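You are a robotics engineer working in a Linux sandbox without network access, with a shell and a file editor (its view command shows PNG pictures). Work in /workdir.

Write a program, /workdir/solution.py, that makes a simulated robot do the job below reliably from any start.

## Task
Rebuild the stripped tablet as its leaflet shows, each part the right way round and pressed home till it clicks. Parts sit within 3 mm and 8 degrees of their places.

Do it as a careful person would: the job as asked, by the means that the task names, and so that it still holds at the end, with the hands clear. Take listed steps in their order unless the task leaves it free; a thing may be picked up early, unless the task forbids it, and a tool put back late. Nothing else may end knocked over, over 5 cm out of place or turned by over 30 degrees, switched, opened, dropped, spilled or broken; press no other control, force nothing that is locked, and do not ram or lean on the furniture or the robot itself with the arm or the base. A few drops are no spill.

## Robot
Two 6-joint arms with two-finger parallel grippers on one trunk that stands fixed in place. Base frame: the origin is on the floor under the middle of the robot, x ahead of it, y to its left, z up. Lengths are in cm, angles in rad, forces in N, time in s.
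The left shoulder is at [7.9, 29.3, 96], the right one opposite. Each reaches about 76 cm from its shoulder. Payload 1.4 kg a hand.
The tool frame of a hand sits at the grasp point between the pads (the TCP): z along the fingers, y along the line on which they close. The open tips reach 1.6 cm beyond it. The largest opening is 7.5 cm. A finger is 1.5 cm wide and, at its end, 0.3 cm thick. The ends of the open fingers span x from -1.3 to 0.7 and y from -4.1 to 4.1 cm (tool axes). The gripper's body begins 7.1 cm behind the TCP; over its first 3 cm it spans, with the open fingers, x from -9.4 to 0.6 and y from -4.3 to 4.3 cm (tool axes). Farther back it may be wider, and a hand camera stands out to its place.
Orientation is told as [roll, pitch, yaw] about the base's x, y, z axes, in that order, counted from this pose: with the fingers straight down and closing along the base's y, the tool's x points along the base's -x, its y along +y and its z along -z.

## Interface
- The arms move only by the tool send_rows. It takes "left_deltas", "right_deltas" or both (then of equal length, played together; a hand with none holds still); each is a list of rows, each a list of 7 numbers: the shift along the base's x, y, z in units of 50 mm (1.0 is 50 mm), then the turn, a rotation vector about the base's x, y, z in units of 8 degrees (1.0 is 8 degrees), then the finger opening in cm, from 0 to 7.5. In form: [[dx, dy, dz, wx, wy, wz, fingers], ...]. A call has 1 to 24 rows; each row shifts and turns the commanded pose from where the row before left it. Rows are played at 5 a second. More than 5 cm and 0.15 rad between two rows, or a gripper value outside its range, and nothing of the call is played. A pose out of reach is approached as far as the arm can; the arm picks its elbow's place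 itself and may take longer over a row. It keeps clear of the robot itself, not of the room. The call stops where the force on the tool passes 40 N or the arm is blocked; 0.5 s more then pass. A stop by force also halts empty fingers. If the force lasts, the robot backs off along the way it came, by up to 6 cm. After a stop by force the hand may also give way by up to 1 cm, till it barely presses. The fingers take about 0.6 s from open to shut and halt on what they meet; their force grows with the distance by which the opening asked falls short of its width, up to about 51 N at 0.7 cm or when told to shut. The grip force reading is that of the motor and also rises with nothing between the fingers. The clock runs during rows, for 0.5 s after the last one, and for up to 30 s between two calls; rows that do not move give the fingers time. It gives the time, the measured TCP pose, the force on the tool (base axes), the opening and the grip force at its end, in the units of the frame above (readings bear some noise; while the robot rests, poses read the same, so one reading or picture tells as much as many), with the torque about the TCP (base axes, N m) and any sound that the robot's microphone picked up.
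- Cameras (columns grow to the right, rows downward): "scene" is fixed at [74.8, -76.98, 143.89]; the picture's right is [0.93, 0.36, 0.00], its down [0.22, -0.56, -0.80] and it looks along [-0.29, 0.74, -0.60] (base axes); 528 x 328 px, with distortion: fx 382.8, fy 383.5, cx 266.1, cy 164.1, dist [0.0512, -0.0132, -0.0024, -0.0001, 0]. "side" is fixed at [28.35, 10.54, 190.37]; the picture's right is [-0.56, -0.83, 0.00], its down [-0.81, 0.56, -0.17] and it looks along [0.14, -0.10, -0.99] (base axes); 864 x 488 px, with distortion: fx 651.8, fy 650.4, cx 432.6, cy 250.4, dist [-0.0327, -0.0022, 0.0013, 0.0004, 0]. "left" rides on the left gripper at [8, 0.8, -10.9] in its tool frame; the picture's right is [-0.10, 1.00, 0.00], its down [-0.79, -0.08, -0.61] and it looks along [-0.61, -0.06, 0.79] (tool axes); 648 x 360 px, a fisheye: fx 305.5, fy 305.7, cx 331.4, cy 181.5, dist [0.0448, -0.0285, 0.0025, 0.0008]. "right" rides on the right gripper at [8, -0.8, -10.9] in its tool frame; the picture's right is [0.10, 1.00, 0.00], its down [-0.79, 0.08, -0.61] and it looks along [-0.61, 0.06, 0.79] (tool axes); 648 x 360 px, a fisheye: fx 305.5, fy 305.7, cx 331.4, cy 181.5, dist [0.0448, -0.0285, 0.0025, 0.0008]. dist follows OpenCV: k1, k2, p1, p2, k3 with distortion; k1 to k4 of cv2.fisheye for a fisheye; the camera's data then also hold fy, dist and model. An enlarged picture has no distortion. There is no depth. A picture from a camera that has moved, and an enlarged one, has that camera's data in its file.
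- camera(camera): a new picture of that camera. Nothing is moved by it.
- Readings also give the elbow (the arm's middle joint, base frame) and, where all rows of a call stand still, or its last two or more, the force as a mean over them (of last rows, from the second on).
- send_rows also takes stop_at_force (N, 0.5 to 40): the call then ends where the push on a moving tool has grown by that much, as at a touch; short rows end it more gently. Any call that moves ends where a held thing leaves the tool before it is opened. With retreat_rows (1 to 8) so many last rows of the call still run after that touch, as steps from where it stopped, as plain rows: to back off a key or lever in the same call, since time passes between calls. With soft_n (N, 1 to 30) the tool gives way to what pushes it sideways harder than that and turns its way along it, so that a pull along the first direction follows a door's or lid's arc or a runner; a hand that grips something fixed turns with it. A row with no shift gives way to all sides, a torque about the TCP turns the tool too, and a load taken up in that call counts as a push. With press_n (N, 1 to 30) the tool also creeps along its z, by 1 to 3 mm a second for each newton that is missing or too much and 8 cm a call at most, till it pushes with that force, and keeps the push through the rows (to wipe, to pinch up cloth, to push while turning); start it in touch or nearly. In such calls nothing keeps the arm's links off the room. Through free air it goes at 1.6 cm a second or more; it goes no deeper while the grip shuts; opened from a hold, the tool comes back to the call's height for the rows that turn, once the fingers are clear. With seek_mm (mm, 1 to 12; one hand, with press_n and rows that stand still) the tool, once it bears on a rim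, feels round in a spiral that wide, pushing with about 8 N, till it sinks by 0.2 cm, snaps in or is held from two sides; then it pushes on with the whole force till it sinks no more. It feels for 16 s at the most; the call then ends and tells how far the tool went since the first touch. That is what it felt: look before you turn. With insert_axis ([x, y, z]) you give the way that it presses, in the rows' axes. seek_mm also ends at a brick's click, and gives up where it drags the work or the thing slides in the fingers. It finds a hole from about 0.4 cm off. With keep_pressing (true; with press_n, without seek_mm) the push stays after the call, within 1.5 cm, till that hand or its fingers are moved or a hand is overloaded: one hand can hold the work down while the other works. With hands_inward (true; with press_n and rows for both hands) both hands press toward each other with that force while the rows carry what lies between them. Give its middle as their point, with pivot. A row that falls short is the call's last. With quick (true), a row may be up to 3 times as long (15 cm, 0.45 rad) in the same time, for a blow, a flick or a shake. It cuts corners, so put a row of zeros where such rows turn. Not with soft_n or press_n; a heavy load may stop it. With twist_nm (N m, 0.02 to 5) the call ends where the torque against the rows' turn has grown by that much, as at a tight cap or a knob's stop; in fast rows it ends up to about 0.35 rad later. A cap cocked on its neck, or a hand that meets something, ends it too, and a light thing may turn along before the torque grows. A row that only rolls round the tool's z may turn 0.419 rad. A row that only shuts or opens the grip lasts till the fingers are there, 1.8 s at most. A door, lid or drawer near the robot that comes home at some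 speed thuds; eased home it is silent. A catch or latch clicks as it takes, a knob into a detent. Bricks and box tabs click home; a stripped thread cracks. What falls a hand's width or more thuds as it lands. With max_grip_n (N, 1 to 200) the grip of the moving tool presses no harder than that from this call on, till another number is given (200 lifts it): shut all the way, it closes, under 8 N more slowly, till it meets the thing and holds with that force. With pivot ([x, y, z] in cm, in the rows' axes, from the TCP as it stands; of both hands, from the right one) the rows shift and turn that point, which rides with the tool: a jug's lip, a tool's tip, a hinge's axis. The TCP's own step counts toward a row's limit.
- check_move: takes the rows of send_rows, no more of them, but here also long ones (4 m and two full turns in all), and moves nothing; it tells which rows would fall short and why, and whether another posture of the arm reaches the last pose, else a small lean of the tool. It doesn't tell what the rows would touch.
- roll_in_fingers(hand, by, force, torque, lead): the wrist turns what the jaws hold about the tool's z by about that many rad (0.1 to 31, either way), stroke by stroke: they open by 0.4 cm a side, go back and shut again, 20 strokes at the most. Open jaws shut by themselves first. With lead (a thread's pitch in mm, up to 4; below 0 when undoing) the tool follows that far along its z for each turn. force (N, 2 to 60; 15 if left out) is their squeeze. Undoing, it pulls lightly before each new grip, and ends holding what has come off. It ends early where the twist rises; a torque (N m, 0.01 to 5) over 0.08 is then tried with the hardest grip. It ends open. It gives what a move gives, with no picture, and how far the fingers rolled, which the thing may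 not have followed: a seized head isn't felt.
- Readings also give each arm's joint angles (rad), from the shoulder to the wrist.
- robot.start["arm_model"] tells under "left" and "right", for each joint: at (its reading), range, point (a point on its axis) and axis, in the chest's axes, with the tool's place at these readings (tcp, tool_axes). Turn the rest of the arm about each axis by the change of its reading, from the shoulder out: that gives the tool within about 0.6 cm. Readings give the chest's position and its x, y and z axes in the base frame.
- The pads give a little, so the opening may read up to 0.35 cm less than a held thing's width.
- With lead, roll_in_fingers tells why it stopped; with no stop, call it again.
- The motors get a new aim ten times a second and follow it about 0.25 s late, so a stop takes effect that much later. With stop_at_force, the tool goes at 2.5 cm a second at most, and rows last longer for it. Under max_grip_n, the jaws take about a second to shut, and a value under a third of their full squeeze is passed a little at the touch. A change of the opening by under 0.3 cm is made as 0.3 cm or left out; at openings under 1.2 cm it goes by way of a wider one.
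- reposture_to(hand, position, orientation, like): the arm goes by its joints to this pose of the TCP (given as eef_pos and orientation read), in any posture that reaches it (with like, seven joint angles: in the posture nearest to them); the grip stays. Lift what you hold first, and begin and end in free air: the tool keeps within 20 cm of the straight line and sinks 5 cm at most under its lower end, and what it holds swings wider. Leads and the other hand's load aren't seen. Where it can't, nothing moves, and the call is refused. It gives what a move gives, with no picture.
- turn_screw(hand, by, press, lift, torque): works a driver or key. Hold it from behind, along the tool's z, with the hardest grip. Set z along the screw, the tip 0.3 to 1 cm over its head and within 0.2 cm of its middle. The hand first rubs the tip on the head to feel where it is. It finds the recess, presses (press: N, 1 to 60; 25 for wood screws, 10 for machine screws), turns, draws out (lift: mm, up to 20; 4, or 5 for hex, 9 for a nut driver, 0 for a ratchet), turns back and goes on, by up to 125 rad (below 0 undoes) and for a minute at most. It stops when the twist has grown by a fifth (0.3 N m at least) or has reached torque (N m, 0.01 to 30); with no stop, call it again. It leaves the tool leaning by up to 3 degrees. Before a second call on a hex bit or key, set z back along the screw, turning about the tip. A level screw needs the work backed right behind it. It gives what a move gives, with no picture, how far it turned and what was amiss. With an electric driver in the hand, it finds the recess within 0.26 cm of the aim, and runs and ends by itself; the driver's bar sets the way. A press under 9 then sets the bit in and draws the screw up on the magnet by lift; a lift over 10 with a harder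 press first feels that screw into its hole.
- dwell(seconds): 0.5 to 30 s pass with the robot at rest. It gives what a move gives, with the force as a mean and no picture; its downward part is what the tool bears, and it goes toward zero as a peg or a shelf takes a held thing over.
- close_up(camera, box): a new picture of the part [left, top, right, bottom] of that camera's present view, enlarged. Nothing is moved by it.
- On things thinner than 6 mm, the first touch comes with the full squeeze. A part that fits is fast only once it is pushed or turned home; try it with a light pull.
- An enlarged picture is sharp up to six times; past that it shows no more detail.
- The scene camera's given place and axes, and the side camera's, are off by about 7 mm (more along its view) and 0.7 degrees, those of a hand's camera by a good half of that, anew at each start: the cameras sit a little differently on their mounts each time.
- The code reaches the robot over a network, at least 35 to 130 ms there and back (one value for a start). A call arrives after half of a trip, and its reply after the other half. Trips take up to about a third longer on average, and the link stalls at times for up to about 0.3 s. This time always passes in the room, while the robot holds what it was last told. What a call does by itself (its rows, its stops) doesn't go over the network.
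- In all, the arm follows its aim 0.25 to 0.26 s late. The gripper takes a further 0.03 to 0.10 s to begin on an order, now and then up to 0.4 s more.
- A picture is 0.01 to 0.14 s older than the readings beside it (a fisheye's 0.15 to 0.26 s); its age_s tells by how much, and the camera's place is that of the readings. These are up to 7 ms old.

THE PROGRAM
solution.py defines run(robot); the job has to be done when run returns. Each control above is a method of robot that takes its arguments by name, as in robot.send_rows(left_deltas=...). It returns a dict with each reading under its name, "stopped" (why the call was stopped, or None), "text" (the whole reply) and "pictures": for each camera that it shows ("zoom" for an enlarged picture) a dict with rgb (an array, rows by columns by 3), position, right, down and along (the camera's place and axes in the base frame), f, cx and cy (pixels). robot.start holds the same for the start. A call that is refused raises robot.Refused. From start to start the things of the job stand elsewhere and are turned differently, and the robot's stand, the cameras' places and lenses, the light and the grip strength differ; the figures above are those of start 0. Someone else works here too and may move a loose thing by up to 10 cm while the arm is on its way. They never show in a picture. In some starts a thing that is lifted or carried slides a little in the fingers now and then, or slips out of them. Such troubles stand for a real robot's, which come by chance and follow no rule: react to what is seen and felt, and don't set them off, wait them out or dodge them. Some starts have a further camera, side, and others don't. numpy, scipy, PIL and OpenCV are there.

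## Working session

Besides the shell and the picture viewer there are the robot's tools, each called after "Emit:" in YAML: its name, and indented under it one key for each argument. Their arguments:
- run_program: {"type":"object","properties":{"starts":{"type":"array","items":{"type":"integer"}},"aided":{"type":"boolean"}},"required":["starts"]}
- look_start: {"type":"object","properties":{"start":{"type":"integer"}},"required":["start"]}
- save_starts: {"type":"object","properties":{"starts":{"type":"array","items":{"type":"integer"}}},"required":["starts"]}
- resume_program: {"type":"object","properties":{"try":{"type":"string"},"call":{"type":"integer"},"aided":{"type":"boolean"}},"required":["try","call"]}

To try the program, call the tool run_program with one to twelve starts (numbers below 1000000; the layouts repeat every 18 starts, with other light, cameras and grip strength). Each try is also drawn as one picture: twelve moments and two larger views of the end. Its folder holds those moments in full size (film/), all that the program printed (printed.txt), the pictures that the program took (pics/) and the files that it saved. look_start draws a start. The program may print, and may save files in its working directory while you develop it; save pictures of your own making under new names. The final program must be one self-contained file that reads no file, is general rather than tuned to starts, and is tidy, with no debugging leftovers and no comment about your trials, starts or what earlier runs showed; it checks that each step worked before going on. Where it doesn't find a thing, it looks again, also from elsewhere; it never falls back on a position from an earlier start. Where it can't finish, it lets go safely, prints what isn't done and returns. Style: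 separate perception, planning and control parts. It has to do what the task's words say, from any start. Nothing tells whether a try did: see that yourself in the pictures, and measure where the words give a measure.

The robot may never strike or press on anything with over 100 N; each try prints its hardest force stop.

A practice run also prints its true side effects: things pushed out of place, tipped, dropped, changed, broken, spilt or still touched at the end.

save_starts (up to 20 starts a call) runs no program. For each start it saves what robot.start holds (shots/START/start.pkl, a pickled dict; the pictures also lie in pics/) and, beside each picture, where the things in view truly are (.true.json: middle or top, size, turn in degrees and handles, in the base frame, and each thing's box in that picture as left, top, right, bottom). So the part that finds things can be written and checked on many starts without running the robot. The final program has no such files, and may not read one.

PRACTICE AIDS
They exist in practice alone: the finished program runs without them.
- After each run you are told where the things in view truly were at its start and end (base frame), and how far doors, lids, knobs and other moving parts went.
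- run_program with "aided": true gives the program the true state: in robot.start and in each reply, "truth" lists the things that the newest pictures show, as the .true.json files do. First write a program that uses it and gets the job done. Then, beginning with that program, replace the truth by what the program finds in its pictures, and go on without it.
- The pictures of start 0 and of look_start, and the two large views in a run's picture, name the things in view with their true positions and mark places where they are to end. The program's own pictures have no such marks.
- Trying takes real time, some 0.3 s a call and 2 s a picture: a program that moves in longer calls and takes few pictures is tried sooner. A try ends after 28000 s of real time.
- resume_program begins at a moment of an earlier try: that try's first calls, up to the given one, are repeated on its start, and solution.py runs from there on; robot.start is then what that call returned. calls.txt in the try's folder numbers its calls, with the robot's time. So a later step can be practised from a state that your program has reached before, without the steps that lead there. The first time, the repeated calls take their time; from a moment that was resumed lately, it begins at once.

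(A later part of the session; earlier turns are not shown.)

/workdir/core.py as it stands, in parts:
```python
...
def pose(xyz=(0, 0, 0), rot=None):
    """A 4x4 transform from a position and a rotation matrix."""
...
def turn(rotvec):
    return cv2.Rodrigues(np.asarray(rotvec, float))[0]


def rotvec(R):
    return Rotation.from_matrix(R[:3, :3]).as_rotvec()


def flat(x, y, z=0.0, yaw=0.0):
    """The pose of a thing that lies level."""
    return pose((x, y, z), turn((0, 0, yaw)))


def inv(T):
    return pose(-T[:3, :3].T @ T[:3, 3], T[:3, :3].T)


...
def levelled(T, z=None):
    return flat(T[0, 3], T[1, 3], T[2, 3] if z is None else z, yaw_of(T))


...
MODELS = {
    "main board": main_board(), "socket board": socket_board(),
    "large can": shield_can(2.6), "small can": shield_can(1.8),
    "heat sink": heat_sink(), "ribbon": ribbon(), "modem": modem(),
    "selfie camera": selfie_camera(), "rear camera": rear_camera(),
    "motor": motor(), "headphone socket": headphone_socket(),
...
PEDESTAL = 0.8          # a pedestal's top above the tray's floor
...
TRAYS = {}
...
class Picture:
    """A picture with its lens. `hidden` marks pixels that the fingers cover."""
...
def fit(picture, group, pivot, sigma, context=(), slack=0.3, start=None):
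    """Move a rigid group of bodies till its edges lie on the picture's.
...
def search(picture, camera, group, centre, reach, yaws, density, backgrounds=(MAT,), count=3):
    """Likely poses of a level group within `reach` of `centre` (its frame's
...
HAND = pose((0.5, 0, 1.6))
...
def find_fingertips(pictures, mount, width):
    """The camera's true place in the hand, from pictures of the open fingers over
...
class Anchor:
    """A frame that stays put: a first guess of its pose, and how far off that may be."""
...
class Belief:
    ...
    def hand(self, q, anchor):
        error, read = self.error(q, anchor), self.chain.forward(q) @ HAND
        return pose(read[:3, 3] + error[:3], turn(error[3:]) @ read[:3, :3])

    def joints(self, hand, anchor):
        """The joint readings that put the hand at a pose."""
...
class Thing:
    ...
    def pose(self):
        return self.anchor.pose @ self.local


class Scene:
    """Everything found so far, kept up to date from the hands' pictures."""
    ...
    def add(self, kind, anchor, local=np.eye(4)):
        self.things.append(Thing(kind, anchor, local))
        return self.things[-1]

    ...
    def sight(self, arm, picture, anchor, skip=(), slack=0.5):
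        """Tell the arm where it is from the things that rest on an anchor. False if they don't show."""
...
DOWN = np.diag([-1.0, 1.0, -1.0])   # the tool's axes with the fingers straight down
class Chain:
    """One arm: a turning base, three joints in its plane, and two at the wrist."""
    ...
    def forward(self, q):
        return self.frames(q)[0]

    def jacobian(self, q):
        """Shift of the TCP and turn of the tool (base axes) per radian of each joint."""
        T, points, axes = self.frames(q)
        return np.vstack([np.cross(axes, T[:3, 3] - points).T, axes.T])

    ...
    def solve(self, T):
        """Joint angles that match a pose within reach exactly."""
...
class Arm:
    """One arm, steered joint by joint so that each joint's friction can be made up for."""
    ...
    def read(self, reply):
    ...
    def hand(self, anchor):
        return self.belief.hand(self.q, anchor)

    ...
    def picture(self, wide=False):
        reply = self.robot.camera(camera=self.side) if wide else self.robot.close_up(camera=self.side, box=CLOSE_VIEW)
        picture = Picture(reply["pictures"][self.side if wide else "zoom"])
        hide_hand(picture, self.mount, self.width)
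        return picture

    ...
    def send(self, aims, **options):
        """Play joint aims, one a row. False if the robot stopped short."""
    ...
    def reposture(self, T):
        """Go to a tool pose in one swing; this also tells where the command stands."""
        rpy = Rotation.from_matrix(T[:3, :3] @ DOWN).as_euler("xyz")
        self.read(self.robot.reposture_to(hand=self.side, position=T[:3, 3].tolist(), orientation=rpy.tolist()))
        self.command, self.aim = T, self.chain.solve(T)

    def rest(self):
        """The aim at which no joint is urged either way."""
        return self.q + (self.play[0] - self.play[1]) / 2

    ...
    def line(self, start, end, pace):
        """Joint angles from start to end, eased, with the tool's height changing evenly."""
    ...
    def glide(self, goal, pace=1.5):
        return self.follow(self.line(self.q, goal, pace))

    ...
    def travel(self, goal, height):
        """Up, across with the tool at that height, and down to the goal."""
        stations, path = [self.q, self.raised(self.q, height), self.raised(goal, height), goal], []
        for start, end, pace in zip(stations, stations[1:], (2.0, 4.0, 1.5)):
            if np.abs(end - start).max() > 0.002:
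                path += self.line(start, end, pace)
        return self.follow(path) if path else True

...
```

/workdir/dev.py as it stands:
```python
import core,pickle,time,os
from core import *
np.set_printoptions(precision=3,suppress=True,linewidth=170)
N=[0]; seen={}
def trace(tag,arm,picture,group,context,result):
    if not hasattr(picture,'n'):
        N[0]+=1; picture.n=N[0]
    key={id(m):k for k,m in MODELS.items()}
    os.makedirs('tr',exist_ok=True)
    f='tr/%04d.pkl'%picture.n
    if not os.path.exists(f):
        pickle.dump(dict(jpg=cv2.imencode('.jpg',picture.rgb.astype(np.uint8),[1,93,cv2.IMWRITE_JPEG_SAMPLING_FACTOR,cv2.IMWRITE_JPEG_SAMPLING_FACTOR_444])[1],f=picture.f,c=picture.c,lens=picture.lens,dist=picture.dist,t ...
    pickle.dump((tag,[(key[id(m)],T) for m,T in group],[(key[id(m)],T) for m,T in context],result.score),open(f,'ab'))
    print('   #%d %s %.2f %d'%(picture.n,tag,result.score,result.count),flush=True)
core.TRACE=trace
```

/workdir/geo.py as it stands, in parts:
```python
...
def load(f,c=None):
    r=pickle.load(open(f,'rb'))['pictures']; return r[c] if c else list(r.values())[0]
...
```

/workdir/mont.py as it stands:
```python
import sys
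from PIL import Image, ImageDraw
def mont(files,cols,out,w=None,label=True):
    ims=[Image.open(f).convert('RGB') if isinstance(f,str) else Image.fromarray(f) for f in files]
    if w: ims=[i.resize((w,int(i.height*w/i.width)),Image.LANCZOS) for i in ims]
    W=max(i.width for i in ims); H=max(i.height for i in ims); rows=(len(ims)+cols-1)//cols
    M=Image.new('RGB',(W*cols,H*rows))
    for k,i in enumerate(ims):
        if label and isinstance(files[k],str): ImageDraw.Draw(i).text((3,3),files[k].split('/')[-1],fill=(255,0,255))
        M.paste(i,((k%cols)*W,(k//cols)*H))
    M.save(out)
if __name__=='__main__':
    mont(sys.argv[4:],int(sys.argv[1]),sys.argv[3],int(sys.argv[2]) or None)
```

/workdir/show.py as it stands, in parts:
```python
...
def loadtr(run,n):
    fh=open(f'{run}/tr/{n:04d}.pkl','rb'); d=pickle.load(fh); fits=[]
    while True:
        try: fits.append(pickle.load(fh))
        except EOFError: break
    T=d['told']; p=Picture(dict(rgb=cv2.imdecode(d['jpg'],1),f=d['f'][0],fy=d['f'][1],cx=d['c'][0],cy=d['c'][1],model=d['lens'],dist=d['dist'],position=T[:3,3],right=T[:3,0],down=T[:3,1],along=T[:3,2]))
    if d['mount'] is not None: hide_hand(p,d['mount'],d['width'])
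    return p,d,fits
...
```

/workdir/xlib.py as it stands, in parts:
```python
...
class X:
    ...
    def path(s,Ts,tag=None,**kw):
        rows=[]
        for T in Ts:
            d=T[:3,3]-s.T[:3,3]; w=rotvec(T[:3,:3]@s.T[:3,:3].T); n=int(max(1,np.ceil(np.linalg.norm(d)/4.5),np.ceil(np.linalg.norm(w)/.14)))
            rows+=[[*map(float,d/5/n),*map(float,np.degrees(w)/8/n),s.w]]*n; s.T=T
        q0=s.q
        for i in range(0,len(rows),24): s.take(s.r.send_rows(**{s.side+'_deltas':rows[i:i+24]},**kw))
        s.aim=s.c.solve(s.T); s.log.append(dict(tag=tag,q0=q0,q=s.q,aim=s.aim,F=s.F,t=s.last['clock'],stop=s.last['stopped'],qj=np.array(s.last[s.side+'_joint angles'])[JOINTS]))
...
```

```bash
cd /workdir; cat runs/010_start10/printed.txt | head -250; cat show.py; ls runs runs/010_start10
```

```text
left mount [ 0.312 -0.008 -0.503]
   #1 sight 0.78 1662
right mount [-0.095 -0.035  0.153]
   #2 sight 0.76 1543
===== main board right 2 20 (0, 0)
   #3 sight 0.75 633
   #3 measure main board 0.82 776
part [-0.033  0.01   0.001 -0.     0.    -0.002]
hand err [-0.343  0.198 -2.708 -0.043  0.045  0.025]
   #4 sight 0.71 339
   #4 measure main board 0.10 93
part [-0.165  0.277 -0.     0.     0.    -0.109]
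hand err [ 0.282  0.364  0.178 -0.047  0.008 -0.102]
settle True [-0.058  0.054  0.019 -0.004 -0.001 -0.002]
   #5 sight 0.73 410
   #5 measure main board 0.14 133
part [-0.316  0.112 -0.    -0.    -0.    -0.034]
hand err [ 0.204  0.201 -0.006 -0.015 -0.003 -0.035]
settle True [ 0.03  -0.009 -0.001  0.002  0.003  0.001]
closed w 1.14 F [-2.5 -1.5 11.1] lag [-0.     0.012 -0.001 -0.003 -0.002 -0.001] [] None
   #6 sight 0.68 353
   #6 measure main board 0.09 68
part [ 0.194  0.043 -0.001  0.    -0.     0.09 ]
in hand [ 0.461 -0.889 -0.976 -0.032 -0.016  0.089]
   #7 sight 0.69 813
   #7 measure main board 0.05 35
slip [-0.02   0.027  0.005 -0.008  0.005 -0.005]
off [ 32.685 -25.096 -11.973   1.468  -1.244  -0.075] [ 0.654 -0.365  2.313 -0.004 -0.007  0.001]
   #8 sight 0.72 744
   #8 measure main board 0.12 96
slip [-0.029 -0.094 -0.003  0.009  0.011  0.006]
off [ 16.16  -10.169 -14.816  -1.546   1.295   0.692] [ 0.07   0.167  2.166  0.021  0.022 -0.006]
settle False
   #9 sight 0.72 746
   #9 measure main board 0.11 82
slip [-0.085 -0.024  0.002  0.     0.008  0.005]
off [ 15.104 -10.196 -14.783  -0.823   0.234   0.298] [ 0.013  0.195  2.177  0.008  0.014 -0.003]
settle False
   #10 sight 0.72 742
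   #10 measure main board 0.10 80
slip [-0.037 -0.025  0.003 -0.004  0.004  0.002]
off [ 14.131 -10.218 -14.772  -0.677  -0.031   0.152] [-0.012  0.2    2.188  0.004  0.012 -0.001]
settle False
   #11 sight 0.71 736
   #11 measure main board 0.10 79
slip [-0.007 -0.     0.002 -0.002 -0.001  0.   ]
off [ 13.788 -10.34  -14.717  -0.569   0.047   0.14 ] [-0.022  0.191  2.18   0.005  0.011 -0.001]
settle False
touch w 0.18 F [-2.1 -3.1 11.3] lag [-0.001  0.082  0.014 -0.014 -0.    -0.001] [] None
   #12 sight 0.72 750
   #12 measure main board 0.10 79
   slip [ 0.01  -0.004  0.008  0.004 -0.002 -0.   ] at [-0.019  0.181  2.17   0.012  0.01  -0.002]
press 8 w 0.16 F [-2.8 -3.4 14.3] lag [-0.     0.107  0.037  0.015  0.006  0.001] [] None
   #13 sight 0.71 770
   #13 measure main board 0.10 76
   slip [-0.005  0.013  0.005 -0.003  0.001  0.   ] at [-0.033  0.184  2.168  0.003  0.01  -0.001]
press 14 w 0.16 F [-0.9 -2.  21.5] lag [-0.001  0.139  0.067  0.024  0.009  0.001] [] None
   #14 sight 0.71 781
   #14 measure main board 0.11 81
   slip [-0.014  0.027  0.006 -0.007  0.004  0.   ] at [-0.043  0.187  2.162 -0.004  0.012 -0.002]
press 20 w 0.16 F [-0.4 -1.7 26.6] lag [-0.002  0.176  0.082  0.041  0.012  0.   ] [] None
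   #15 sight 0.73 801
   #15 measure main board 0.10 77
   slip [-0.012  0.031  0.008 -0.007  0.005  0.   ] at [-0.045  0.186  2.151 -0.006  0.012 -0.002]
press 28 w 0.16 F [-0.6  0.2  3.7] lag [0. 0. 0. 0. 0. 0.] [] stopped in row 3 (right hand): the arm was blocked; the commanded pose is now the measured one
   #16 sight 0.71 791
   #16 measure main board 0.10 74
   slip [-0.009  0.037  0.007 -0.005  0.002 -0.   ] at [-0.032  0.179  2.188  0.002  0.012 -0.002]
open w 4.60 F [-0.5  0.4  1.1] lag [-0.001  0.015  0.009 -0.009 -0.001 -0.001] [] None
   #17 sight 0.74 1271
   #17 measure main board 0.09 79
FINAL [ 0.188 -0.032 -0.003 -0.006 -0.008  0.033]
===== socket board right 1 0 (0, 0)
   #18 sight 0.66 543
   #18 measure socket board 0.86 172
part [-0.011  0.053  0.     0.     0.    -0.   ]
hand err [ 1.307  0.085 -0.636 -0.038  0.042 -0.006]
   #19 sight 0.66 476
   #19 measure socket board 0.84 167
part [-0.001  0.006  0.    -0.    -0.    -0.002]
hand err [ 1.425  0.118  0.555 -0.023  0.059  0.015]
settle False [ 0.387 -0.208  0.605 -0.015  0.006  0.005]
   #20 sight 0.60 381
   #20 measure socket board 0.68 135
part [-0.008  0.009  0.    -0.     0.     0.003]
hand err [ 0.355 -0.148  0.647 -0.011  0.005  0.004]
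settle False [ 0.413 -0.061  0.691 -0.006 -0.003 -0.002]
closed w 4.33 F [-1.   1.6  6.2] lag [ 0.004 -0.006  0.005 -0.007  0.005  0.   ] [] None
   #21 sight 0.60 410
   #21 measure socket board 0.53 87
part [-0.008 -0.02  -0.    -0.001 -0.    -0.006]
in hand [-0.44   0.378  0.712 -0.003 -0.003 -0.009]
   #22 sight 0.80 508
   #22 measure socket board 0.53 92
slip [ 0.014  0.023  0.003  0.005 -0.003 -0.035]
off [42.882 20.547  0.818  0.786 -1.472  1.781] [ 0.778 -1.305  0.819 -0.024 -0.006 -0.032]
   #23 sight 0.82 559
   #23 measure socket board 0.55 95
slip [ 0.005 -0.001  0.002  0.003 -0.006 -0.007]
off [40.452 21.551 -3.327  0.894 -1.399 -0.471] [ 0.782 -1.255  0.814 -0.032 -0.017  0.007]
settle False
   #24 sight 0.82 543
   #24 measure socket board 0.56 98
slip [ 0.003 -0.001  0.001  0.001 -0.005 -0.002]
off [39.831 21.884 -3.012  1.095 -2.024 -0.357] [ 0.778 -1.239  0.811 -0.049 -0.022  0.005]
settle False
   #25 sight 0.82 538
   #25 measure socket board 0.57 100
slip [ 0.002 -0.001  0.001  0.    -0.005 -0.003]
off [39.891 22.084 -3.044  1.251 -2.081 -0.199] [ 0.779 -1.241  0.816 -0.051 -0.027  0.003]
settle False
   #26 sight 0.82 542
   #26 measure socket board 0.56 98
slip [ 0.003 -0.     0.001 -0.    -0.004 -0.003]
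off [39.991 22.354 -3.061  1.363 -2.159 -0.054] [ 0.784 -1.24   0.821 -0.053 -0.029  0.   ]
settle False
touch w 4.33 F [ 1.5 -0.1 14.5] lag [ 0.001  0.083 -0.01  -0.009  0.018  0.004] [] None
   #27 sight 0.82 549
   #27 measure socket board 0.57 101
   slip [ 0.005 -0.003  0.003 -0.002 -0.014 -0.009] at [ 0.788 -1.251  0.846 -0.054 -0.038 -0.009]
press 8 w 4.33 F [ 2.2  1.2 20.3] lag [ 0.003  0.1    0.021 -0.016  0.035  0.001] [] None
   #28 sight 0.81 546
   #28 measure socket board 0.61 106
   slip [ 0.005 -0.006  0.005 -0.001 -0.016 -0.009] at [ 0.794 -1.229  0.853 -0.06  -0.035 -0.013]
press 14 w 4.33 F [ 2.7  2.5 24.9] lag [ 0.002  0.132  0.029 -0.027  0.053 -0.001] [] None
   #29 sight 0.81 550
   #29 measure socket board 0.57 101
   slip [ 0.006 -0.007  0.006 -0.    -0.018 -0.009] at [ 0.793 -1.227  0.851 -0.061 -0.037 -0.015]
press 20 w 4.33 F [ 2.6  1.  29.8] lag [ 0.002  0.153  0.046 -0.041  0.072 -0.001] [] None
   #30 sight 0.81 552
   #30 measure socket board 0.58 102
   slip [ 0.006 -0.008  0.005  0.    -0.018 -0.009] at [ 0.789 -1.222  0.841 -0.063 -0.039 -0.016]
press 28 w 4.33 F [2.1 0.1 5.9] lag [0. 0. 0. 0. 0. 0.] [] stopped in row 4 (right hand): the arm was blocked (hand on something outside); the commanded pose is now the measured one
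   #31 sight 0.82 553
   #31 measure socket board 0.68 118
   slip [-0.    -0.05  -0.     0.025 -0.014  0.029] at [ 0.792 -1.274  0.875 -0.037 -0.028  0.024]
open w 5.03 F [ 1.2 -0.2  2.1] lag [ 0.     0.003 -0.006 -0.004  0.01  -0.001] [] None
   #32 sight 0.70 636
   #32 measure socket board 0.31 72
FINAL [ 0.012 -0.074  0.006 -0.006  0.002  0.002]
===== speaker left 1 0 (0, 0)
   #33 sight 0.94 914
   #33 measure speaker 1.00 336
part [ 0.009  0.015 -0.    -0.    -0.    -0.001]
hand err [ 0.486 -0.56  -2.648  0.002  0.04  -0.015]
   #34 sight 0.93 737
   #34 measure speaker 0.95 319
part [ 0.002 -0.001 -0.    -0.     0.    -0.   ]
hand err [ 0.514 -0.093  0.074 -0.006  0.027 -0.001]
settle True [ 0.016 -0.079 -0.005  0.003  0.003  0.001]
   #35 sight 0.97 768
   #35 measure speaker 0.94 316
part [-0.001 -0.    -0.    -0.     0.     0.001]
hand err [-0.094 -0.003  0.035  0.006 -0.004 -0.001]
settle True [ 0.019  0.007 -0.016  0.006  0.001 -0.005]
closed w 1.93 F [-1.   0.4  0.3] lag [-0.001 -0.004 -0.001 -0.005 -0.001 -0.004] [] None
   #36 sight 0.96 766
   #36 measure speaker 0.94 250
part [-0.024  0.014 -0.001 -0.003 -0.001 -0.005]
in hand [ 0.019  0.053 -0.024 -0.002  0.003 -0.011]
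   #37 sight 0.77 918
   #37 measure speaker 0.97 249
slip [ 0.001 -0.    -0.002 -0.007 -0.003 -0.   ]
off [ 50.906 -15.107 -13.486  -0.09   -1.575   0.02 ] [ 0.018 -0.324  2.554 -0.02  -0.008 -0.   ]
   #38 sight 0.79 842
   #38 measure speaker 0.99 254
slip [ 0.002  0.    -0.001 -0.001 -0.002 -0.001]
off [ 4.918  3.23  -5.012  0.573  0.163 -0.195] [ 0.358  0.432  1.014  0.015 -0.021  0.004]
settle False
   #39 sight 0.82 702
   #39 measure speaker 0.93 249
slip [-0.     0.001 -0.001 -0.003 -0.001 -0.001]
off [ 2.709  0.445  1.422  0.196 -0.54   0.3  ] [ 0.042 -0.006  0.23  -0.006 -0.01  -0.006]
settle True
   #40 sight 0.82 720
   #40 measure speaker 0.95 252
slip [ 0.002  0.    -0.001 -0.    -0.002  0.   ]
off [ 4.324 -2.442  0.027 -0.14  -0.313 -0.219] [-0.019  0.034  0.4    0.001  0.     0.005]
settle False
   #41 sight 0.81 731
   #41 measure speaker 0.93 248
slip [-0.  0.  0.  0. -0.  0.]
off [ 1.522  4.332 -0.114  0.194 -0.158  0.019] [ 0.264  0.162  0.42   0.005 -0.01  -0.   ]
settle True
touch w 1.93 F [-1.1  1.   6.8] lag [ 0.     0.038  0.007 -0.016  0.003 -0.004] [] None
   #42 sight 0.81 688
   #42 measure speaker 0.99 263
   slip [ 0.003  0.001 -0.002  0.001 -0.003 -0.   ] at [-0.013 -0.009  0.142 -0.006 -0.002  0.006]
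press 8 w 1.93 F [-1.6  1.3  8.9] lag [-0.     0.04   0.016 -0.041  0.012 -0.001] [] None
   #43 sight 0.81 686
   #43 measure speaker 0.98 261
   slip [ 0.002  0.002 -0.003  0.001 -0.002  0.   ] at [-0.007 -0.006  0.138 -0.007  0.001  0.006]
press 14 w 1.93 F [-0.6  1.5 14.5] lag [-0.     0.061  0.025 -0.07   0.021 -0.001] [] None
   #44 sight 0.82 688
   #44 measure speaker 0.99 263
   slip [ 0.002  0.001 -0.001  0.001 -0.001  0.001] at [-0.005 -0.016  0.135 -0.008  0.001  0.007]
press 20 w 1.93 F [ 1.1  0.6 20.8] lag [ 0.001  0.08   0.036 -0.1    0.032 -0.002] [] None
   #45 sight 0.82 688
   #45 measure speaker 0.95 250
   slip [ 0.001  0.005 -0.001 -0.011 -0.001  0.001] at [ 0.002 -0.006  0.106 -0.02   0.001  0.008]
press 28 w 1.93 F [-0.7  1.5 28.7] lag [ 0.001  0.097  0.054 -0.138  0.044 -0.001] ['heard: snap'] None
   #46 sight 0.82 654
   #46 measure speaker 0.90 237
   slip [ 0.007  0.1    0.041  0.022 -0.007  0.004] at [ 0.011  0.119 -0.093  0.01  -0.002  0.01 ]
open w 2.62 F [0.4 0.3 0.1] lag [ 0.    -0.004  0.002 -0.013  0.006 -0.004] [] None
   #47 sight 0.80 815
   #47 measure speaker 0.96 320
FINAL [-0.005  0.049  0.001  0.001  0.     0.011]
===== speaker left 1 10 (0.2, 0)
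   #48 sight 0.78 908
   #48 measure speaker 0.99 331
part [-0.007  0.029 -0.    -0.    -0.    -0.   ]
hand err [ 0.008  0.184 -3.169 -0.006  0.029 -0.   ]
   #49 sight 0.73 670
   #49 measure speaker 0.89 300
part [-0.009  0.014 -0.    -0.     0.    -0.   ]
hand err [ 0.228  0.182 -0.173 -0.009  0.019 -0.007]
settle True [-0.056  0.007  0.019  0.002  0.003  0.001]
   #50 sight 0.75 667
   #50 measure speaker 0.88 300
part [-0.009  0.004 -0.    -0.     0.     0.   ]
hand err [-0.133 -0.071  0.053  0.004  0.     0.001]
settle True [ 0.039  0.023 -0.007 -0.001  0.005 -0.   ]
closed w 1.92 F [ 0.3  0.2 -0.4] lag [ 0.001 -0.009  0.002 -0.012 -0.003 -0.005] [] None
   #51 sight 0.74 671
   #51 measure speaker 0.88 236
part [ 0.072  0.007 -0.001 -0.005 -0.    -0.02 ]
in hand [ 0.023 -0.012 -0.005 -0.001 -0.001 -0.018]
   #52 sight 0.55 965
   #52 measure speaker 0.96 242
slip [ 0.002 -0.003  0.002 -0.007 -0.001 -0.   ]
off [ 43.115 -19.743 -15.088   0.101  -1.246  -0.025] [ 0.155 -0.731  2.682 -0.024 -0.017  0.   ]
   #53 sight 0.58 825
   #53 measure speaker 0.95 234
slip [ 0.004  0.    -0.    -0.    -0.003  0.001]
off [ 8.685  3.91  -6.072  0.572 -0.019 -0.167] [ 0.535  0.023  1.13   0.004 -0.023  0.003]
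settle False
   #54 sight 0.61 786
   #54 measure speaker 0.92 246
slip [-0.002 -0.001  0.002 -0.     0.001  0.002]
off [-1.754 -5.555  1.38  -0.337 -0.108 -0.133] [-0.169  0.138  0.234  0.002  0.005  0.003]
settle False
   #55 sight 0.62 802
   #55 measure speaker 0.93 244
slip [-0.001 -0.002  0.002  0.     0.001  0.001]
off [ 1.105 -3.891 -0.064 -0.249 -0.224 -0.047] [-0.042  0.089  0.405 -0.001  0.002  0.001]
settle False
   #56 sight 0.63 808
   #56 measure speaker 0.93 247
slip [ 0.    -0.002  0.002 -0.    -0.     0.001]
from vt import *
import sys
def loadtr(run,n):
    fh=open(f'{run}/tr/{n:04d}.pkl','rb'); d=pickle.load(fh); fits=[]
    while True:
        try: fits.append(pickle.load(fh))
        except EOFError: break
    T=d['told']; p=Picture(dict(rgb=cv2.imdecode(d['jpg'],1),f=d['f'][0],fy=d['f'][1],cx=d['c'][0],cy=d['c'][1],model=d['lens'],dist=d['dist'],position=T[:3,3],right=T[:3,0],down=T[:3,1],along=T[:3,2]))
    if d['mount'] is not None: hide_hand(p,d['mount'],d['width'])
    return p,d,fits
B=lambda g:[(MODELS[k],T) for k,T in g]
def draw(run,n,crop=None,up=1,plain=False):
    p,d,fits=loadtr(run,n); im=cv2.resize(p.rgb.astype(np.uint8),None,fx=up,fy=up,interpolation=cv2.INTER_CUBIC)
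    for tag,g,c,s in ([] if plain else fits):
        e=find_edges(p,B(g),B(c),1,4) if g else None
        if e is None: continue
        uv=p.project(e.points); hit=((abs(e.places-(uv*e.normals).sum(1)[:,None])<1.5)&(e.strength>0)).any(1)
        for (u,v),h in zip(((uv+.5)*up-.5).round().astype(int),hit): im[v:v+2-h,u:u+2-h]=((0,255,0) if tag=='sight' else (0,255,255)) if h else (255,0,255)
    if crop: im=im[crop[1]*up:crop[3]*up,crop[0]*up:crop[2]*up].copy()
    cv2.putText(im,f'#{n}',(3,14),0,.5,(255,255,0)); return im
if __name__=='__main__':
    run='runs/'+sys.argv[1]; mode=sys.argv[2]
    crop,up,cols,w={'f':(None,1,3,500),'F':(None,1,3,None),'c':((214,310,454,550),2,4,None),'m':((164,260,504,600),1,5,None)}[mode[0]]
    ims=[draw(run,int(n),crop,up,mode.endswith('p')) for n in sys.argv[3:]]
    mont(ims,min(cols,len(ims)),'v/a.png',w)
runs:
002_start10
004_start10
005_start10
005_start3
006_start10
007_start10
007_start21
008_start10
009_start10
010_start10

runs/010_start10:
calls.txt
film
film.png
pics
printed.txt
solution.py
tr
```

View /workdir/start0/pics/000_side.png

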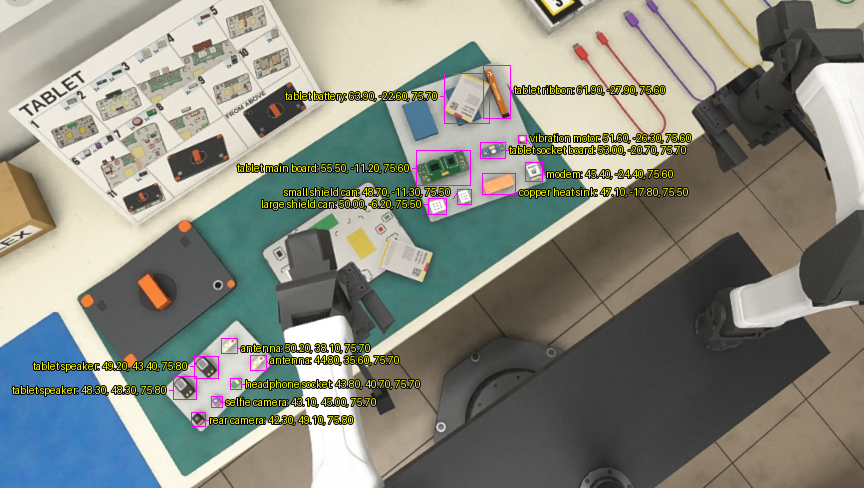

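```bash
cd /workdir; cat vt.py | head -40; cat > an7.py <<'E'
from show import *
import pickle
st=pickle.load(open('shots/10/start.pkl','rb'))
run='runs/010_start10'
ch={s:Chain(st,s) for s in('left','right')}
sh=flat(38.5,8,74.55,-np.pi/2)
np.set_printoptions(precision=3,suppress=True,linewidth=200)
prev=None
for n in list(range(7,12))+list(range(37,47))+list(range(52,62)):
    p,d,fits=loadtr(run,n); tag,g,c,s=fits[0]
    C=ch[d['side']]; cam=sh@inv(g[0][1]); hand=cam@inv(d['mount']); read=C.forward(d['q'])@HAND
    e=np.r_[hand[:3,3]-read[:3,3],rotvec(hand[:3,:3]@read[:3,:3].T)]
    J=C.jacobian(d['q'])
    if prev is not None and abs(prev[1]-d['q']).max()<.15: print(n,'dq',(d['q']-prev[1])*1000,' de',e-prev[0],' deq',np.linalg.solve(J,e-prev[0])*1000)
    else: print(n,'e',e)
    prev=e,d['q']
E
python an7.py
```

```text
from core import *
import pickle,time
from PIL import Image
from mont import mont
def loadpic(f,c=None):
    r=pickle.load(open(f,'rb'))['pictures']; return Picture(r[c] if c else list(r.values())[0])
def overlay(pic,group,context=(),up=1,reach=4):
    im=cv2.resize(pic.rgb.astype(np.uint8),None,fx=up,fy=up,interpolation=cv2.INTER_CUBIC)
    im[cv2.resize(pic.hidden.astype(np.uint8),None,fx=up,fy=up)>0]+=np.uint8([40,0,0])
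    e=find_edges(pic,list(group),list(context),1,reach)
    if e is None: return im
    uv=pic.project(e.points); gaps=e.places-(uv*e.normals).sum(1)[:,None]; hit=((abs(gaps)<1.5)&(e.strength>0)).any(1)
    for (u,v),h in zip(uv,hit):
        u,v=int(round((u+.5)*up-.5)),int(round((v+.5)*up-.5))
        im[max(v-(up>1),0):v+1,max(u-(up>1),0):u+1]=(0,255,0) if h else (255,0,255)
        if not h: im[v:v+2,u:u+2]=(255,0,255)
    return im
def tray_group(name,skip=('battery',)):
    return [(MODELS[name],np.eye(4))]+[(MODELS[k],flat(x,y,PEDESTAL)) for k,x,y in TRAYS[name] if k not in skip]
def acquire(pic,group,W,reach=4,density=4,yr=.16,sig=(2,2,2,.1,.1,.1)):
    c=search(pic,pic.told,group,W[:3,3],reach,yaw_of(W)+np.arange(-yr,yr+.01,.08),density)
    fs=[fit(pic,group,inv(pic.told)@T,sig,slack=.9) for s,T in c[:2]]
    k=int(np.argmax([f.count*f.score for f in fs])); return c[k][0],fs[k]
7 e [-0.106 -1.014 -0.437 -0.035  0.008 -0.079]
8 dq [  0.903  24.041 -38.128 -11.308  -0.465   8.135]  de [-0.041 -0.222 -0.036  0.002  0.001 -0.007]  deq [ -2.873 -12.298  25.625 -14.75   -0.762   4.496]
9 dq [  1.323  38.508 -74.289  58.754   1.931  -0.609]  de [ 0.091 -0.037  0.13  -0.    -0.003 -0.002]  deq [-0.755 -2.281 -0.446  0.347  2.979  0.764]
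10 dq [  1.419   9.757 -19.196  13.552   3.623   1.021]  de [ 0.018 -0.038  0.028 -0.001 -0.002 -0.   ]  deq [-0.209 -2.616  4.068 -2.172  1.564 -0.676]
11 dq [ 1.463 -1.67   3.471 -3.403  3.458  0.034]  de [-0.011 -0.019 -0.009  0.001  0.001 -0.001]  deq [-0.498 -1.585  3.528 -2.14  -1.1    0.864]
37 e [-0.091 -0.158 -0.108  0.005 -0.047  0.025]
38 dq [  2.176  29.474  21.107 -87.932   7.014   5.927]  de [ 0.002 -0.088  0.039 -0.007  0.001  0.002]  deq [-1.055 -0.616 -0.522  0.105 -6.754  0.548]
39 dq [ 2.463 25.768 -1.974  0.984  2.646  0.019]  de [ 0.022  0.173 -0.084  0.001 -0.005 -0.008]  deq [ -2.312  -2.072   6.806  -8.781   3.389 -10.502]
40 dq [  4.369   0.442 -11.346   9.656  13.295   7.67 ]  de [-0.215  0.063  0.018  0.001 -0.001  0.009]  deq [-0.163 -7.464 12.316 -5.17   0.772  9.183]
41 dq [ 0.676 -0.505 -1.542 -4.865 -7.646 -3.622]  de [ 0.004 -0.074 -0.012 -0.001 -0.001 -0.002]  deq [ 1.855  0.442 -0.358 -1.184 -0.647 -0.176]
42 dq [-1.729 14.271 -6.828  9.226  6.023 -1.56 ]  de [-0.008  0.028  0.007  0.001 -0.001  0.006]  deq [-1.076 -1.936  2.726 -1.936  0.738  5.296]
43 dq [ 0.159  2.039 -2.408 -0.061  1.57   1.606]  de [-0.065  0.002  0.031 -0.     0.003 -0.001]  deq [ 0.199 -0.362 -0.189  3.104 -1.257 -1.328]
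44 dq [ 0.073  0.727  0.946 -1.661  1.858  0.064]  de [-0.005 -0.037  0.038 -0.002  0.001 -0.   ]  deq [ 0.101 -0.622 -0.729  1.377 -2.028 -0.043]
45 dq [-1.104  2.476 -1.09  -0.292 -0.327  0.494]  de [-0.008 -0.029  0.029  0.    -0.001 -0.002]  deq [ 1.273 -1.007  0.099  0.409  0.485 -0.245]
46 dq [-0.101 11.59  -4.341 -2.798  1.876 -0.621]  de [ 0.008 -0.039  0.051 -0.001 -0.     0.   ]  deq [ 0.371 -1.291 -0.53   1.088 -1.151  0.653]
52 e [-0.606 -0.286 -0.18  -0.019 -0.039  0.03 ]
53 dq [ -4.56   36.875   2.599 -59.639  16.019  -3.732]  de [-0.127 -0.18   0.043 -0.    -0.003 -0.001]  deq [ 5.908 -1.282  0.186 -0.8    2.724  4.248]
54 dq [-3.058 19.11   0.222 -0.585  7.074 -7.6  ]  de [ 0.202  0.209 -0.136  0.009 -0.008  0.001]  deq [-2.168  2.571  0.794 -2.859 11.483 -1.925]
55 dq [ 1.476 -0.427 -7.449  7.231 -7.098  0.747]  de [ 0.013  0.089 -0.01   0.001  0.    -0.002]  deq [-1.392 -1.31   2.92  -1.535  0.085 -3.627]
56 dq [ 1.836  2.417 -4.487  6.609 -5.349  0.675]  de [-0.002  0.062 -0.009  0.002 -0.002 -0.   ]  deq [ 0.192 -0.92   1.991 -0.465  2.818 -0.448]
57 dq [-0.637 12.524 -6.717  5.763 -3.403 -0.909]  de [ 0.008 -0.103  0.048 -0.004 -0.002 -0.002]  deq [ 1.193 -1.765  0.919 -3.387 -0.961 -0.255]
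58 dq [0.803 1.005 0.125 1.036 2.629 0.536]  de [ 0.025 -0.047  0.047 -0.004  0.001  0.   ]  deq [-0.95  -0.919 -0.325 -0.917 -3.328 -0.676]
59 dq [-0.691  2.844  0.002 -1.072  0.57  -0.297]  de [-0.018 -0.049  0.075 -0.002  0.001 -0.   ]  deq [ 0.462 -1.343 -0.876  1.503 -1.56   0.48 ]
60 dq [ 0.973  3.28  -3.865  4.588  2.984 -0.281]  de [ 0.018 -0.041  0.041 -0.002  0.001  0.001]  deq [-0.458 -0.489 -0.946  0.192 -1.906  0.563]
61 dq [0.308 7.028 1.008 6.357 1.193 0.102]  de [ 0.235 -0.262  0.282 -0.009 -0.006  0.   ]  deq [-0.33  -3.013 -8.182  0.527 -1.475 -0.211]
```

```bash
cd /workdir; cat >> an7.py <<'E'
print()
for n in list(range(37,47))+list(range(52,62)):
    p,d,fits=loadtr(run,n); C=ch[d['side']]
    M=inv(C.forward(d['q']))@d['told']
    if n==37: M0=M
    T=d['told']@inv(M0); R=C.forward(d['q'])
    print(n,T[:3,3]-R[:3,3],rotvec(T[:3,:3]@R[:3,:3].T)*1000)
E
python an7.py | tail -21; sed -n 150,200p runs/010_start10/calls.txt | cut -c1-200
```

```text
37 [ 0. -0. -0.] [-0.  0.  0.]
38 [-0.022 -0.055  0.031] [ 2.475 -0.33   1.138]
39 [-0.034  0.008  0.013] [0.71  0.485 0.131]
40 [-0.001  0.017  0.   ] [ 0.846  0.699 -0.031]
41 [-0.048  0.013  0.012] [ 2.363  1.761 -0.287]
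42 [-0.013 -0.032 -0.01 ] [0.881 0.778 0.905]
43 [-0.022 -0.021  0.008] [0.976 0.443 0.173]
44 [-0.016 -0.025  0.014] [0.633 0.852 0.548]
45 [ 0.003 -0.015  0.026] [ 1.778  0.289 -0.059]
46 [-0.018 -0.02  -0.012] [0.594 0.549 0.505]
52 [ 0.001 -0.02  -0.026] [ 0.504 -0.104 -0.307]
53 [-0.031 -0.027  0.006] [0.543 0.945 0.816]
54 [-0.012 -0.046  0.012] [0.716 0.009 1.083]
55 [-0.013 -0.034  0.011] [1.406 0.265 0.563]
56 [-0.045 -0.014  0.023] [-0.169  1.728  0.462]
57 [0.012 0.002 0.017] [ 0.461 -0.244  0.541]
58 [-0.01   0.     0.021] [0.308 0.059 0.444]
59 [-0.025 -0.     0.037] [ 1.281 -0.024  0.09 ]
60 [-0.023 -0.037  0.012] [0.555 0.622 0.354]
61 [-0.006  0.005  0.003] [1.094 0.218 0.328]
150 208.5 s send_rows
151 210.3 s send_rows
152 210.3 s close_up
153 211.9 s send_rows
154 211.9 s close_up
155 213.5 s send_rows
156 213.6 s close_up
157 215.1 s send_rows
158 215.2 s close_up
159 216.9 s send_rows
160 216.9 s close_up
161 218.6 s send_rows
162 219.6 s send_rows
163 221.2 s send_rows
164 222.1 s send_rows
165 222.2 s close_up
166 227.4 s send_rows
167 229.8 s send_rows
168 229.8 s close_up
169 231.6 s send_rows
170 231.7 s close_up
171 233.8 s send_rows
172 235.6 s send_rows
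173 237.4 s send_rows
174 239.2 s send_rows
175 240.9 s send_rows
176 242.7 s send_rows
177 244.1 s send_rows
178 245.1 s send_rows
179 245.2 s close_up
180 246.7 s send_rows
181 248.7 s send_rows
182 250.0 s send_rows
183 251.0 s send_rows
184 252.6 s send_rows
185 253.4 s send_rows
186 253.5 s close_up
187 258.0 s send_rows
188 258.1 s close_up
189 259.7 s send_rows
190 259.8 s close_up
191 261.9 s send_rows
192 263.9 s send_rows
193 265.7 s send_rows
194 267.5 s send_rows
195 268.9 s send_rows
196 270.2 s send_rows
197 271.6 s send_rows
198 273.4 s send_rows
199 273.5 s close_up
200 275.6 s send_rows
```

```bash
cd /workdir; cp solution.py exp_pick1.py; cat > common.py <<'E'
from dev import *
def setup(robot,sides=('left','right'),cam='side'):
    S=Scene(); arms={s:Arm(robot,s) for s in('left','right')}
    if cam not in robot.start['pictures']: cam='scene'
    pic=Picture(robot.start['pictures'][cam]); A={}
    for name,c in (('shell',(45,5,74.55)),('large tray',(45,-20,74.6)),('small tray',(40,35,74.6))):
        g=[(MODELS[name],np.eye(4))]+[(MODELS[k],flat(x,y,PEDESTAL)) for k,x,y in TRAYS.get(name,[]) if k!='battery']
        T=search(pic,pic.told,g,np.array(c),28,np.radians(np.arange(-135,-44,5)),2)[0][1]
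        A[name]=Anchor(levelled(pic.told@fit(pic,g,inv(pic.told)@T,(2,2,.3,.01,.01,.1),slack=1.).pose,c[2])); S.add(name,A[name])
        for k,x,y in TRAYS.get(name,[]):
            if k!='battery': S.add(k,A[name],flat(x,y,PEDESTAL))
    sh=A['shell']
    for s in sides:
        sg=1 if s=='left' else -1
        a=arms[s]; a.reposture(a.tool); pics=[]
        for d in ((-3,4),(0,7),(2,3)):
            a.travel(a.belief.joints(pose(sh.pose[:3,3]+[d[0],d[1]*sg,7],DOWN),sh),86 if not pics else 0); pics.append(a.picture())
        m=find_fingertips(pics,a.mount,7.5); print(s,'mount',m[:3,3]-a.mount[:3,3]); a.mount=m
        S.sight(a,pics[-1],sh,slack=1.)
        if s!=sides[-1]: a.travel(a.chain.solve(pose((30,35*sg,90),DOWN)),88)
    return S,arms,A
E
cat > solution.py <<'E'
import sys; sys.path.insert(0,'/workdir')
from common import *
def run(robot):
    S,arms,A=setup(robot,('left',)); sh=A['shell']; a=arms['left']
    core.TRACE=lambda *x:None
    log=[]
    def look(tag):
        a.robot.dwell(seconds=.5)
        p=a.picture(); S.sight(a,p,sh); log.append((tag,a.aim.copy(),a.q.copy(),a.hand(sh)))
    for j in range(6):
        goal=a.belief.joints(pose(sh.pose[:3,3]+[-1,1,3],turn((0,-.2,0))@DOWN),sh)
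        a.glide(goal); look((j,'start')); look((j,'start'))
        base=a.rest(); q0=a.q[j]; k=[.7,.7,.7,1,1,1.5][j]
        for way,span in ((1,.02),(-1,.04),(1,.04)):
            q0=a.q[j]
            for d in np.arange(0,span*k,.004*k):
                aim=base.copy(); aim[j]=q0+way*(a.play[int(way<0),j]*.9+d); a.send([aim,aim]); look((j,way))
    pickle.dump(log,open('log.pkl','wb'))
E
```

```text
(no output)
```

Emit:
run_program:
  starts: [10,28]

```text
start 10: the program ran to its end; ended at 368 s after 487 calls; force stops 0; side effects: none; picture: runs/011_start10/film.png
truly, at the start (base frame, cm): tablet main board middle [34.0, -19.3, 75.6], turned -82.0 degrees; tablet socket board middle [35.4, -29.0, 75.7], turned -82.0 degrees; large shield can middle [27.1, -16.8, 75.5], turned -82.0 degrees; small shield can middle [27.8, -22.0, 75.5], turned -82.0 degrees; copper heat sink middle [28.8, -28.6, 75.5], turned -82.0 degrees; tablet ribbon middle [46.3, -32.1, 75.6], turned -82.0 degrees; rear camera middle [23.2, 46.9, 75.8], turned -89.0 degrees; selfie camera middle [23.3, 42.7, 75.7], turned -89.0 degrees; modem middle [29.8, -35.4, 75.6], turned -82.0 degrees; headphone socket middle [23.3, 38.3, 75.7], turned -89.0 degrees; vibration motor middle [36.3, -34.8, 75.6], turned -82.0 degrees; antenna middle [23.4, 33.1, 75.7], turned -89.0 degrees; antenna middle [29.1, 34.8, 75.7], turned -89.0 degrees; tablet speaker middle [29.0, 45.2, 75.8], turned -89.0 degrees; tablet speaker middle [29.1, 40.2, 75.8], turned -89.0 degrees; tablet battery middle [54.2, 4.8, 74.5], turned -64.0 degrees
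truly, at the end (base frame, cm): tablet main board middle [34.0, -19.3, 75.6], turned -82.0 degrees; tablet socket board middle [35.4, -29.0, 75.7], turned -82.0 degrees; large shield can middle [27.1, -16.8, 75.5], turned -82.0 degrees; small shield can middle [27.8, -22.0, 75.5], turned -82.0 degrees; copper heat sink middle [28.8, -28.6, 75.5], turned -82.0 degrees; tablet ribbon middle [46.3, -32.1, 75.6], turned -82.0 degrees; rear camera middle [23.2, 46.9, 75.8], turned -89.0 degrees; selfie camera middle [23.3, 42.7, 75.7], turned -89.0 degrees; modem middle [29.8, -35.4, 75.6], turned -82.0 degrees; headphone socket middle [23.3, 38.3, 75.7], turned -89.0 degrees; vibration motor middle [36.3, -34.8, 75.6], turned -82.0 degrees; antenna middle [23.4, 33.1, 75.7], turned -89.0 degrees; antenna middle [29.1, 34.8, 75.7], turned -89.0 degrees; tablet speaker middle [29.0, 45.2, 75.8], turned -89.0 degrees; tablet speaker middle [29.1, 40.2, 75.8], turned -89.0 degrees; tablet battery middle [54.2, 4.8, 74.5], turned -64.0 degrees
left mount [ 0.313 -0.008 -0.504]
   #1 sight 0.79 1684

start 28: the program ran to its end; ended at 394 s after 487 calls; force stops 0; side effects: none; picture: runs/011_start28/film.png
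truly, at the start (base frame, cm): tablet main board middle [34.0, -19.3, 75.6], turned -82.0 degrees; tablet socket board middle [35.4, -29.0, 75.7], turned -82.0 degrees; large shield can middle [27.1, -16.8, 75.5], turned -82.0 degrees; small shield can middle [27.8, -22.0, 75.5], turned -82.0 degrees; copper heat sink middle [28.8, -28.6, 75.5], turned -82.0 degrees; tablet ribbon middle [46.3, -32.1, 75.6], turned -82.0 degrees; rear camera middle [23.2, 46.9, 75.8], turned -89.0 degrees; selfie camera middle [23.3, 42.7, 75.7], turned -89.0 degrees; modem middle [29.8, -35.4, 75.6], turned -82.0 degrees; headphone socket middle [23.3, 38.3, 75.7], turned -89.0 degrees; vibration motor middle [36.3, -34.8, 75.6], turned -82.0 degrees; antenna middle [23.4, 33.1, 75.7], turned -89.0 degrees; antenna middle [29.1, 34.8, 75.7], turned -89.0 degrees; tablet speaker middle [29.0, 45.2, 75.8], turned -89.0 degrees; tablet speaker middle [29.1, 40.2, 75.8], turned -89.0 degrees; tablet battery middle [54.2, 4.8, 74.5], turned -64.0 degrees
truly, at the end (base frame, cm): tablet main board middle [34.0, -19.3, 75.6], turned -82.0 degrees; tablet socket board middle [35.4, -29.0, 75.7], turned -82.0 degrees; large shield can middle [27.1, -16.8, 75.5], turned -82.0 degrees; small shield can middle [27.8, -22.0, 75.5], turned -82.0 degrees; copper heat sink middle [28.8, -28.6, 75.5], turned -82.0 degrees; tablet ribbon middle [46.3, -32.1, 75.6], turned -82.0 degrees; rear camera middle [23.2, 46.9, 75.8], turned -89.0 degrees; selfie camera middle [23.3, 42.7, 75.7], turned -89.0 degrees; modem middle [29.8, -35.4, 75.6], turned -82.0 degrees; headphone socket middle [23.3, 38.3, 75.7], turned -89.0 degrees; vibration motor middle [36.3, -34.8, 75.6], turned -82.0 degrees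; antenna middle [23.4, 33.1, 75.7], turned -89.0 degrees; antenna middle [29.1, 34.8, 75.7], turned -89.0 degrees; tablet speaker middle [29.0, 45.2, 75.8], turned -89.0 degrees; tablet speaker middle [29.1, 40.2, 75.8], turned -89.0 degrees; tablet battery middle [54.2, 4.8, 74.5], turned -64.0 degrees
left mount [-0.34  -0.362  0.62 ]
   #1 sight 0.81 1597
```

```bash
cd /workdir; sed -n 1,30p an1.py | head -40; cat > plt.py <<'E'
import numpy as np,cv2
def panel(series,title='',w=380,h=260,equal=False):
    im=np.full((h,w,3),255,np.uint8)
    P=np.vstack([np.c_[x,y] for x,y in series]); lo,hi=P.min(0),P.max(0); pad=(hi-lo)*.06+1e-9; lo-=pad; hi+=pad
    f=lambda x,y:(int(35+(x-lo[0])/(hi[0]-lo[0])*(w-40)),int(h-18-(y-lo[1])/(hi[1]-lo[1])*(h-36)))
    for ax in(0,1):
        st=10**np.floor(np.log10((hi[ax]-lo[ax])/2.5)); st*=[1,2,5][int(np.searchsorted([7,14],(hi[ax]-lo[ax])/st))]
        for t in np.arange(np.ceil(lo[ax]/st)*st,hi[ax],st):
            a,b=(f(t,lo[1]),f(t,hi[1])) if ax==0 else (f(lo[0],t),f(hi[0],t)); cv2.line(im,a,b,(225,225,225))
            cv2.putText(im,'%g'%round(t,5),(a[0]-8,h-4) if ax==0 else (1,a[1]+4),0,.33,(0,0,0))
    for (x,y),c in zip(series,[(0,0,220),(0,150,0),(220,0,0),(0,160,200),(160,0,160),(90,90,90)]*9):
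        p=[f(a,b) for a,b in zip(x,y)]
        for a,b in zip(p,p[1:]): cv2.line(im,a,b,c,1,cv2.LINE_AA)
        for a in p: cv2.circle(im,a,2,c,-1)
    cv2.putText(im,title,(40,12),0,.42,(0,0,0)); return im
def save(ps,cols,f='v/a.png'):
    ps=ps+[np.full_like(ps[0],255)]*(-len(ps)%cols)
    cv2.imwrite(f,np.vstack([np.hstack(ps[i:i+cols]) for i in range(0,len(ps),cols)]))
E
cat > an8.py <<'E'
from core import *
import pickle,plt
np.set_printoptions(precision=3,suppress=True,linewidth=200)
ps=[]
for s in(10,28):
    log=pickle.load(open(f'runs/011_start{s}/log.pkl','rb')); C=Chain(pickle.load(open('shots/10/start.pkl','rb')),'left')
    for j in range(6):
        L=[l for l in log if l[0][0]==j]; q0,H0=L[0][2],L[0][3]; J=C.jacobian(q0); Wt=np.repeat([1,10.],3)
        mot=[];lk=[];res=[];aim=[]
        for t,am,q,H in L:
            e=np.r_[H[:3,3]-H0[:3,3],rotvec(H[:3,:3]@H0[:3,:3].T)]; dq=q-q0; m=dq[j]; dq=dq.copy(); dq[j]=0; e=e-J@dq
            v=J[:,j]*Wt; l=v@(e*Wt)/(v@v); mot.append(m*1e3); lk.append(l*1e3); res.append(e-J[:,j]*l); aim.append((am[j]-q0[j])*1e3)
        print(s,j,'resid sd',np.std(res,0))
        n=np.arange(len(L)); ps.append(plt.panel([(n,mot),(n,lk),(n,np.array(lk)-mot)],f's{s} j{j} red motor, green link, blue diff',w=420,h=230))
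plt.save(ps,3)
E
python an8.py
```

```text
from devlib import *
import cv2
def plot(series,size=(400,250),title=''):
    im=np.full((size[1],size[0],3),255,np.uint8)
    allx=np.concatenate([s[0] for s in series]); ally=np.concatenate([s[1] for s in series])
    x0,x1,y0,y1=allx.min(),allx.max(),ally.min(),ally.max()
    cols=[(200,0,0),(0,140,0),(0,0,220),(200,120,0),(150,0,150),(0,150,150)]
    f=lambda x,y:(int(10+(x-x0)/(x1-x0+1e-12)*(size[0]-20)),int(size[1]-10-(y-y0)/(y1-y0+1e-12)*(size[1]-35)))
    if y0<0<y1: cv2.line(im,f(x0,0),f(x1,0),(200,200,200))
    for k,(x,y) in enumerate(series):
        pts=np.array([f(a,b) for a,b in zip(x,y)])
        cv2.polylines(im,[pts],False,cols[k%6],1,cv2.LINE_AA)
        for p in pts: cv2.circle(im,tuple(map(int,p)),1,cols[k%6],-1)
    cv2.putText(im,f'{title} y[{y0:.3g},{y1:.3g}] x[{x0:.3g},{x1:.3g}]',(5,14),0,.42,(0,0,0),1,cv2.LINE_AA)
    return im
if __name__=='__main__':
  rows=[]
  for run in ('005_start10','005_start3'):
    st,log=pickle.load(open(f'runs/{run}/log.pkl','rb'))
    for side in ('right','left'):
        K=Kin(st,side); L=[l for l in log if l[0]==side]
        qc=np.array([l[1] for l in L]); q=np.array([qread(l[2],side) for l in L])
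        qi=np.array([K.ik(np.array(l[2][side+'_eef_pos']),rot_of(l[2][side+'_orientation']),qread(l[2],side)) for l in L])
        print(run,side,'ik-q',(qi-q).mean(0).round(4),(qi-q).std(0).round(4))
        tau=[]
        for l,qq in zip(L,q):
            J=K.fk(qq,True)[2].copy(); J[:3]/=100
            tau.append(J.T@np.r_[l[2][side+'_ft_force'],l[2][side+'_wrist_torque']])
        tau=np.array(tau); e=qc-q
        for j in range(6):
10 0 resid sd [0.008 0.005 0.011 0.001 0.001 0.   ]
10 1 resid sd [0.019 0.029 0.007 0.    0.001 0.001]
10 2 resid sd [0.013 0.02  0.008 0.    0.001 0.001]
10 3 resid sd [0.018 0.028 0.014 0.    0.001 0.001]
10 4 resid sd [0.029 0.015 0.014 0.002 0.001 0.001]
10 5 resid sd [0.017 0.029 0.012 0.001 0.001 0.001]
28 0 resid sd [0.012 0.007 0.014 0.    0.    0.   ]
28 1 resid sd [0.021 0.031 0.002 0.    0.001 0.001]
28 2 resid sd [0.011 0.016 0.01  0.    0.001 0.   ]
28 3 resid sd [0.023 0.038 0.013 0.001 0.001 0.001]
28 4 resid sd [0.013 0.012 0.01  0.002 0.001 0.001]
28 5 resid sd [0.031 0.038 0.012 0.001 0.    0.002]
```

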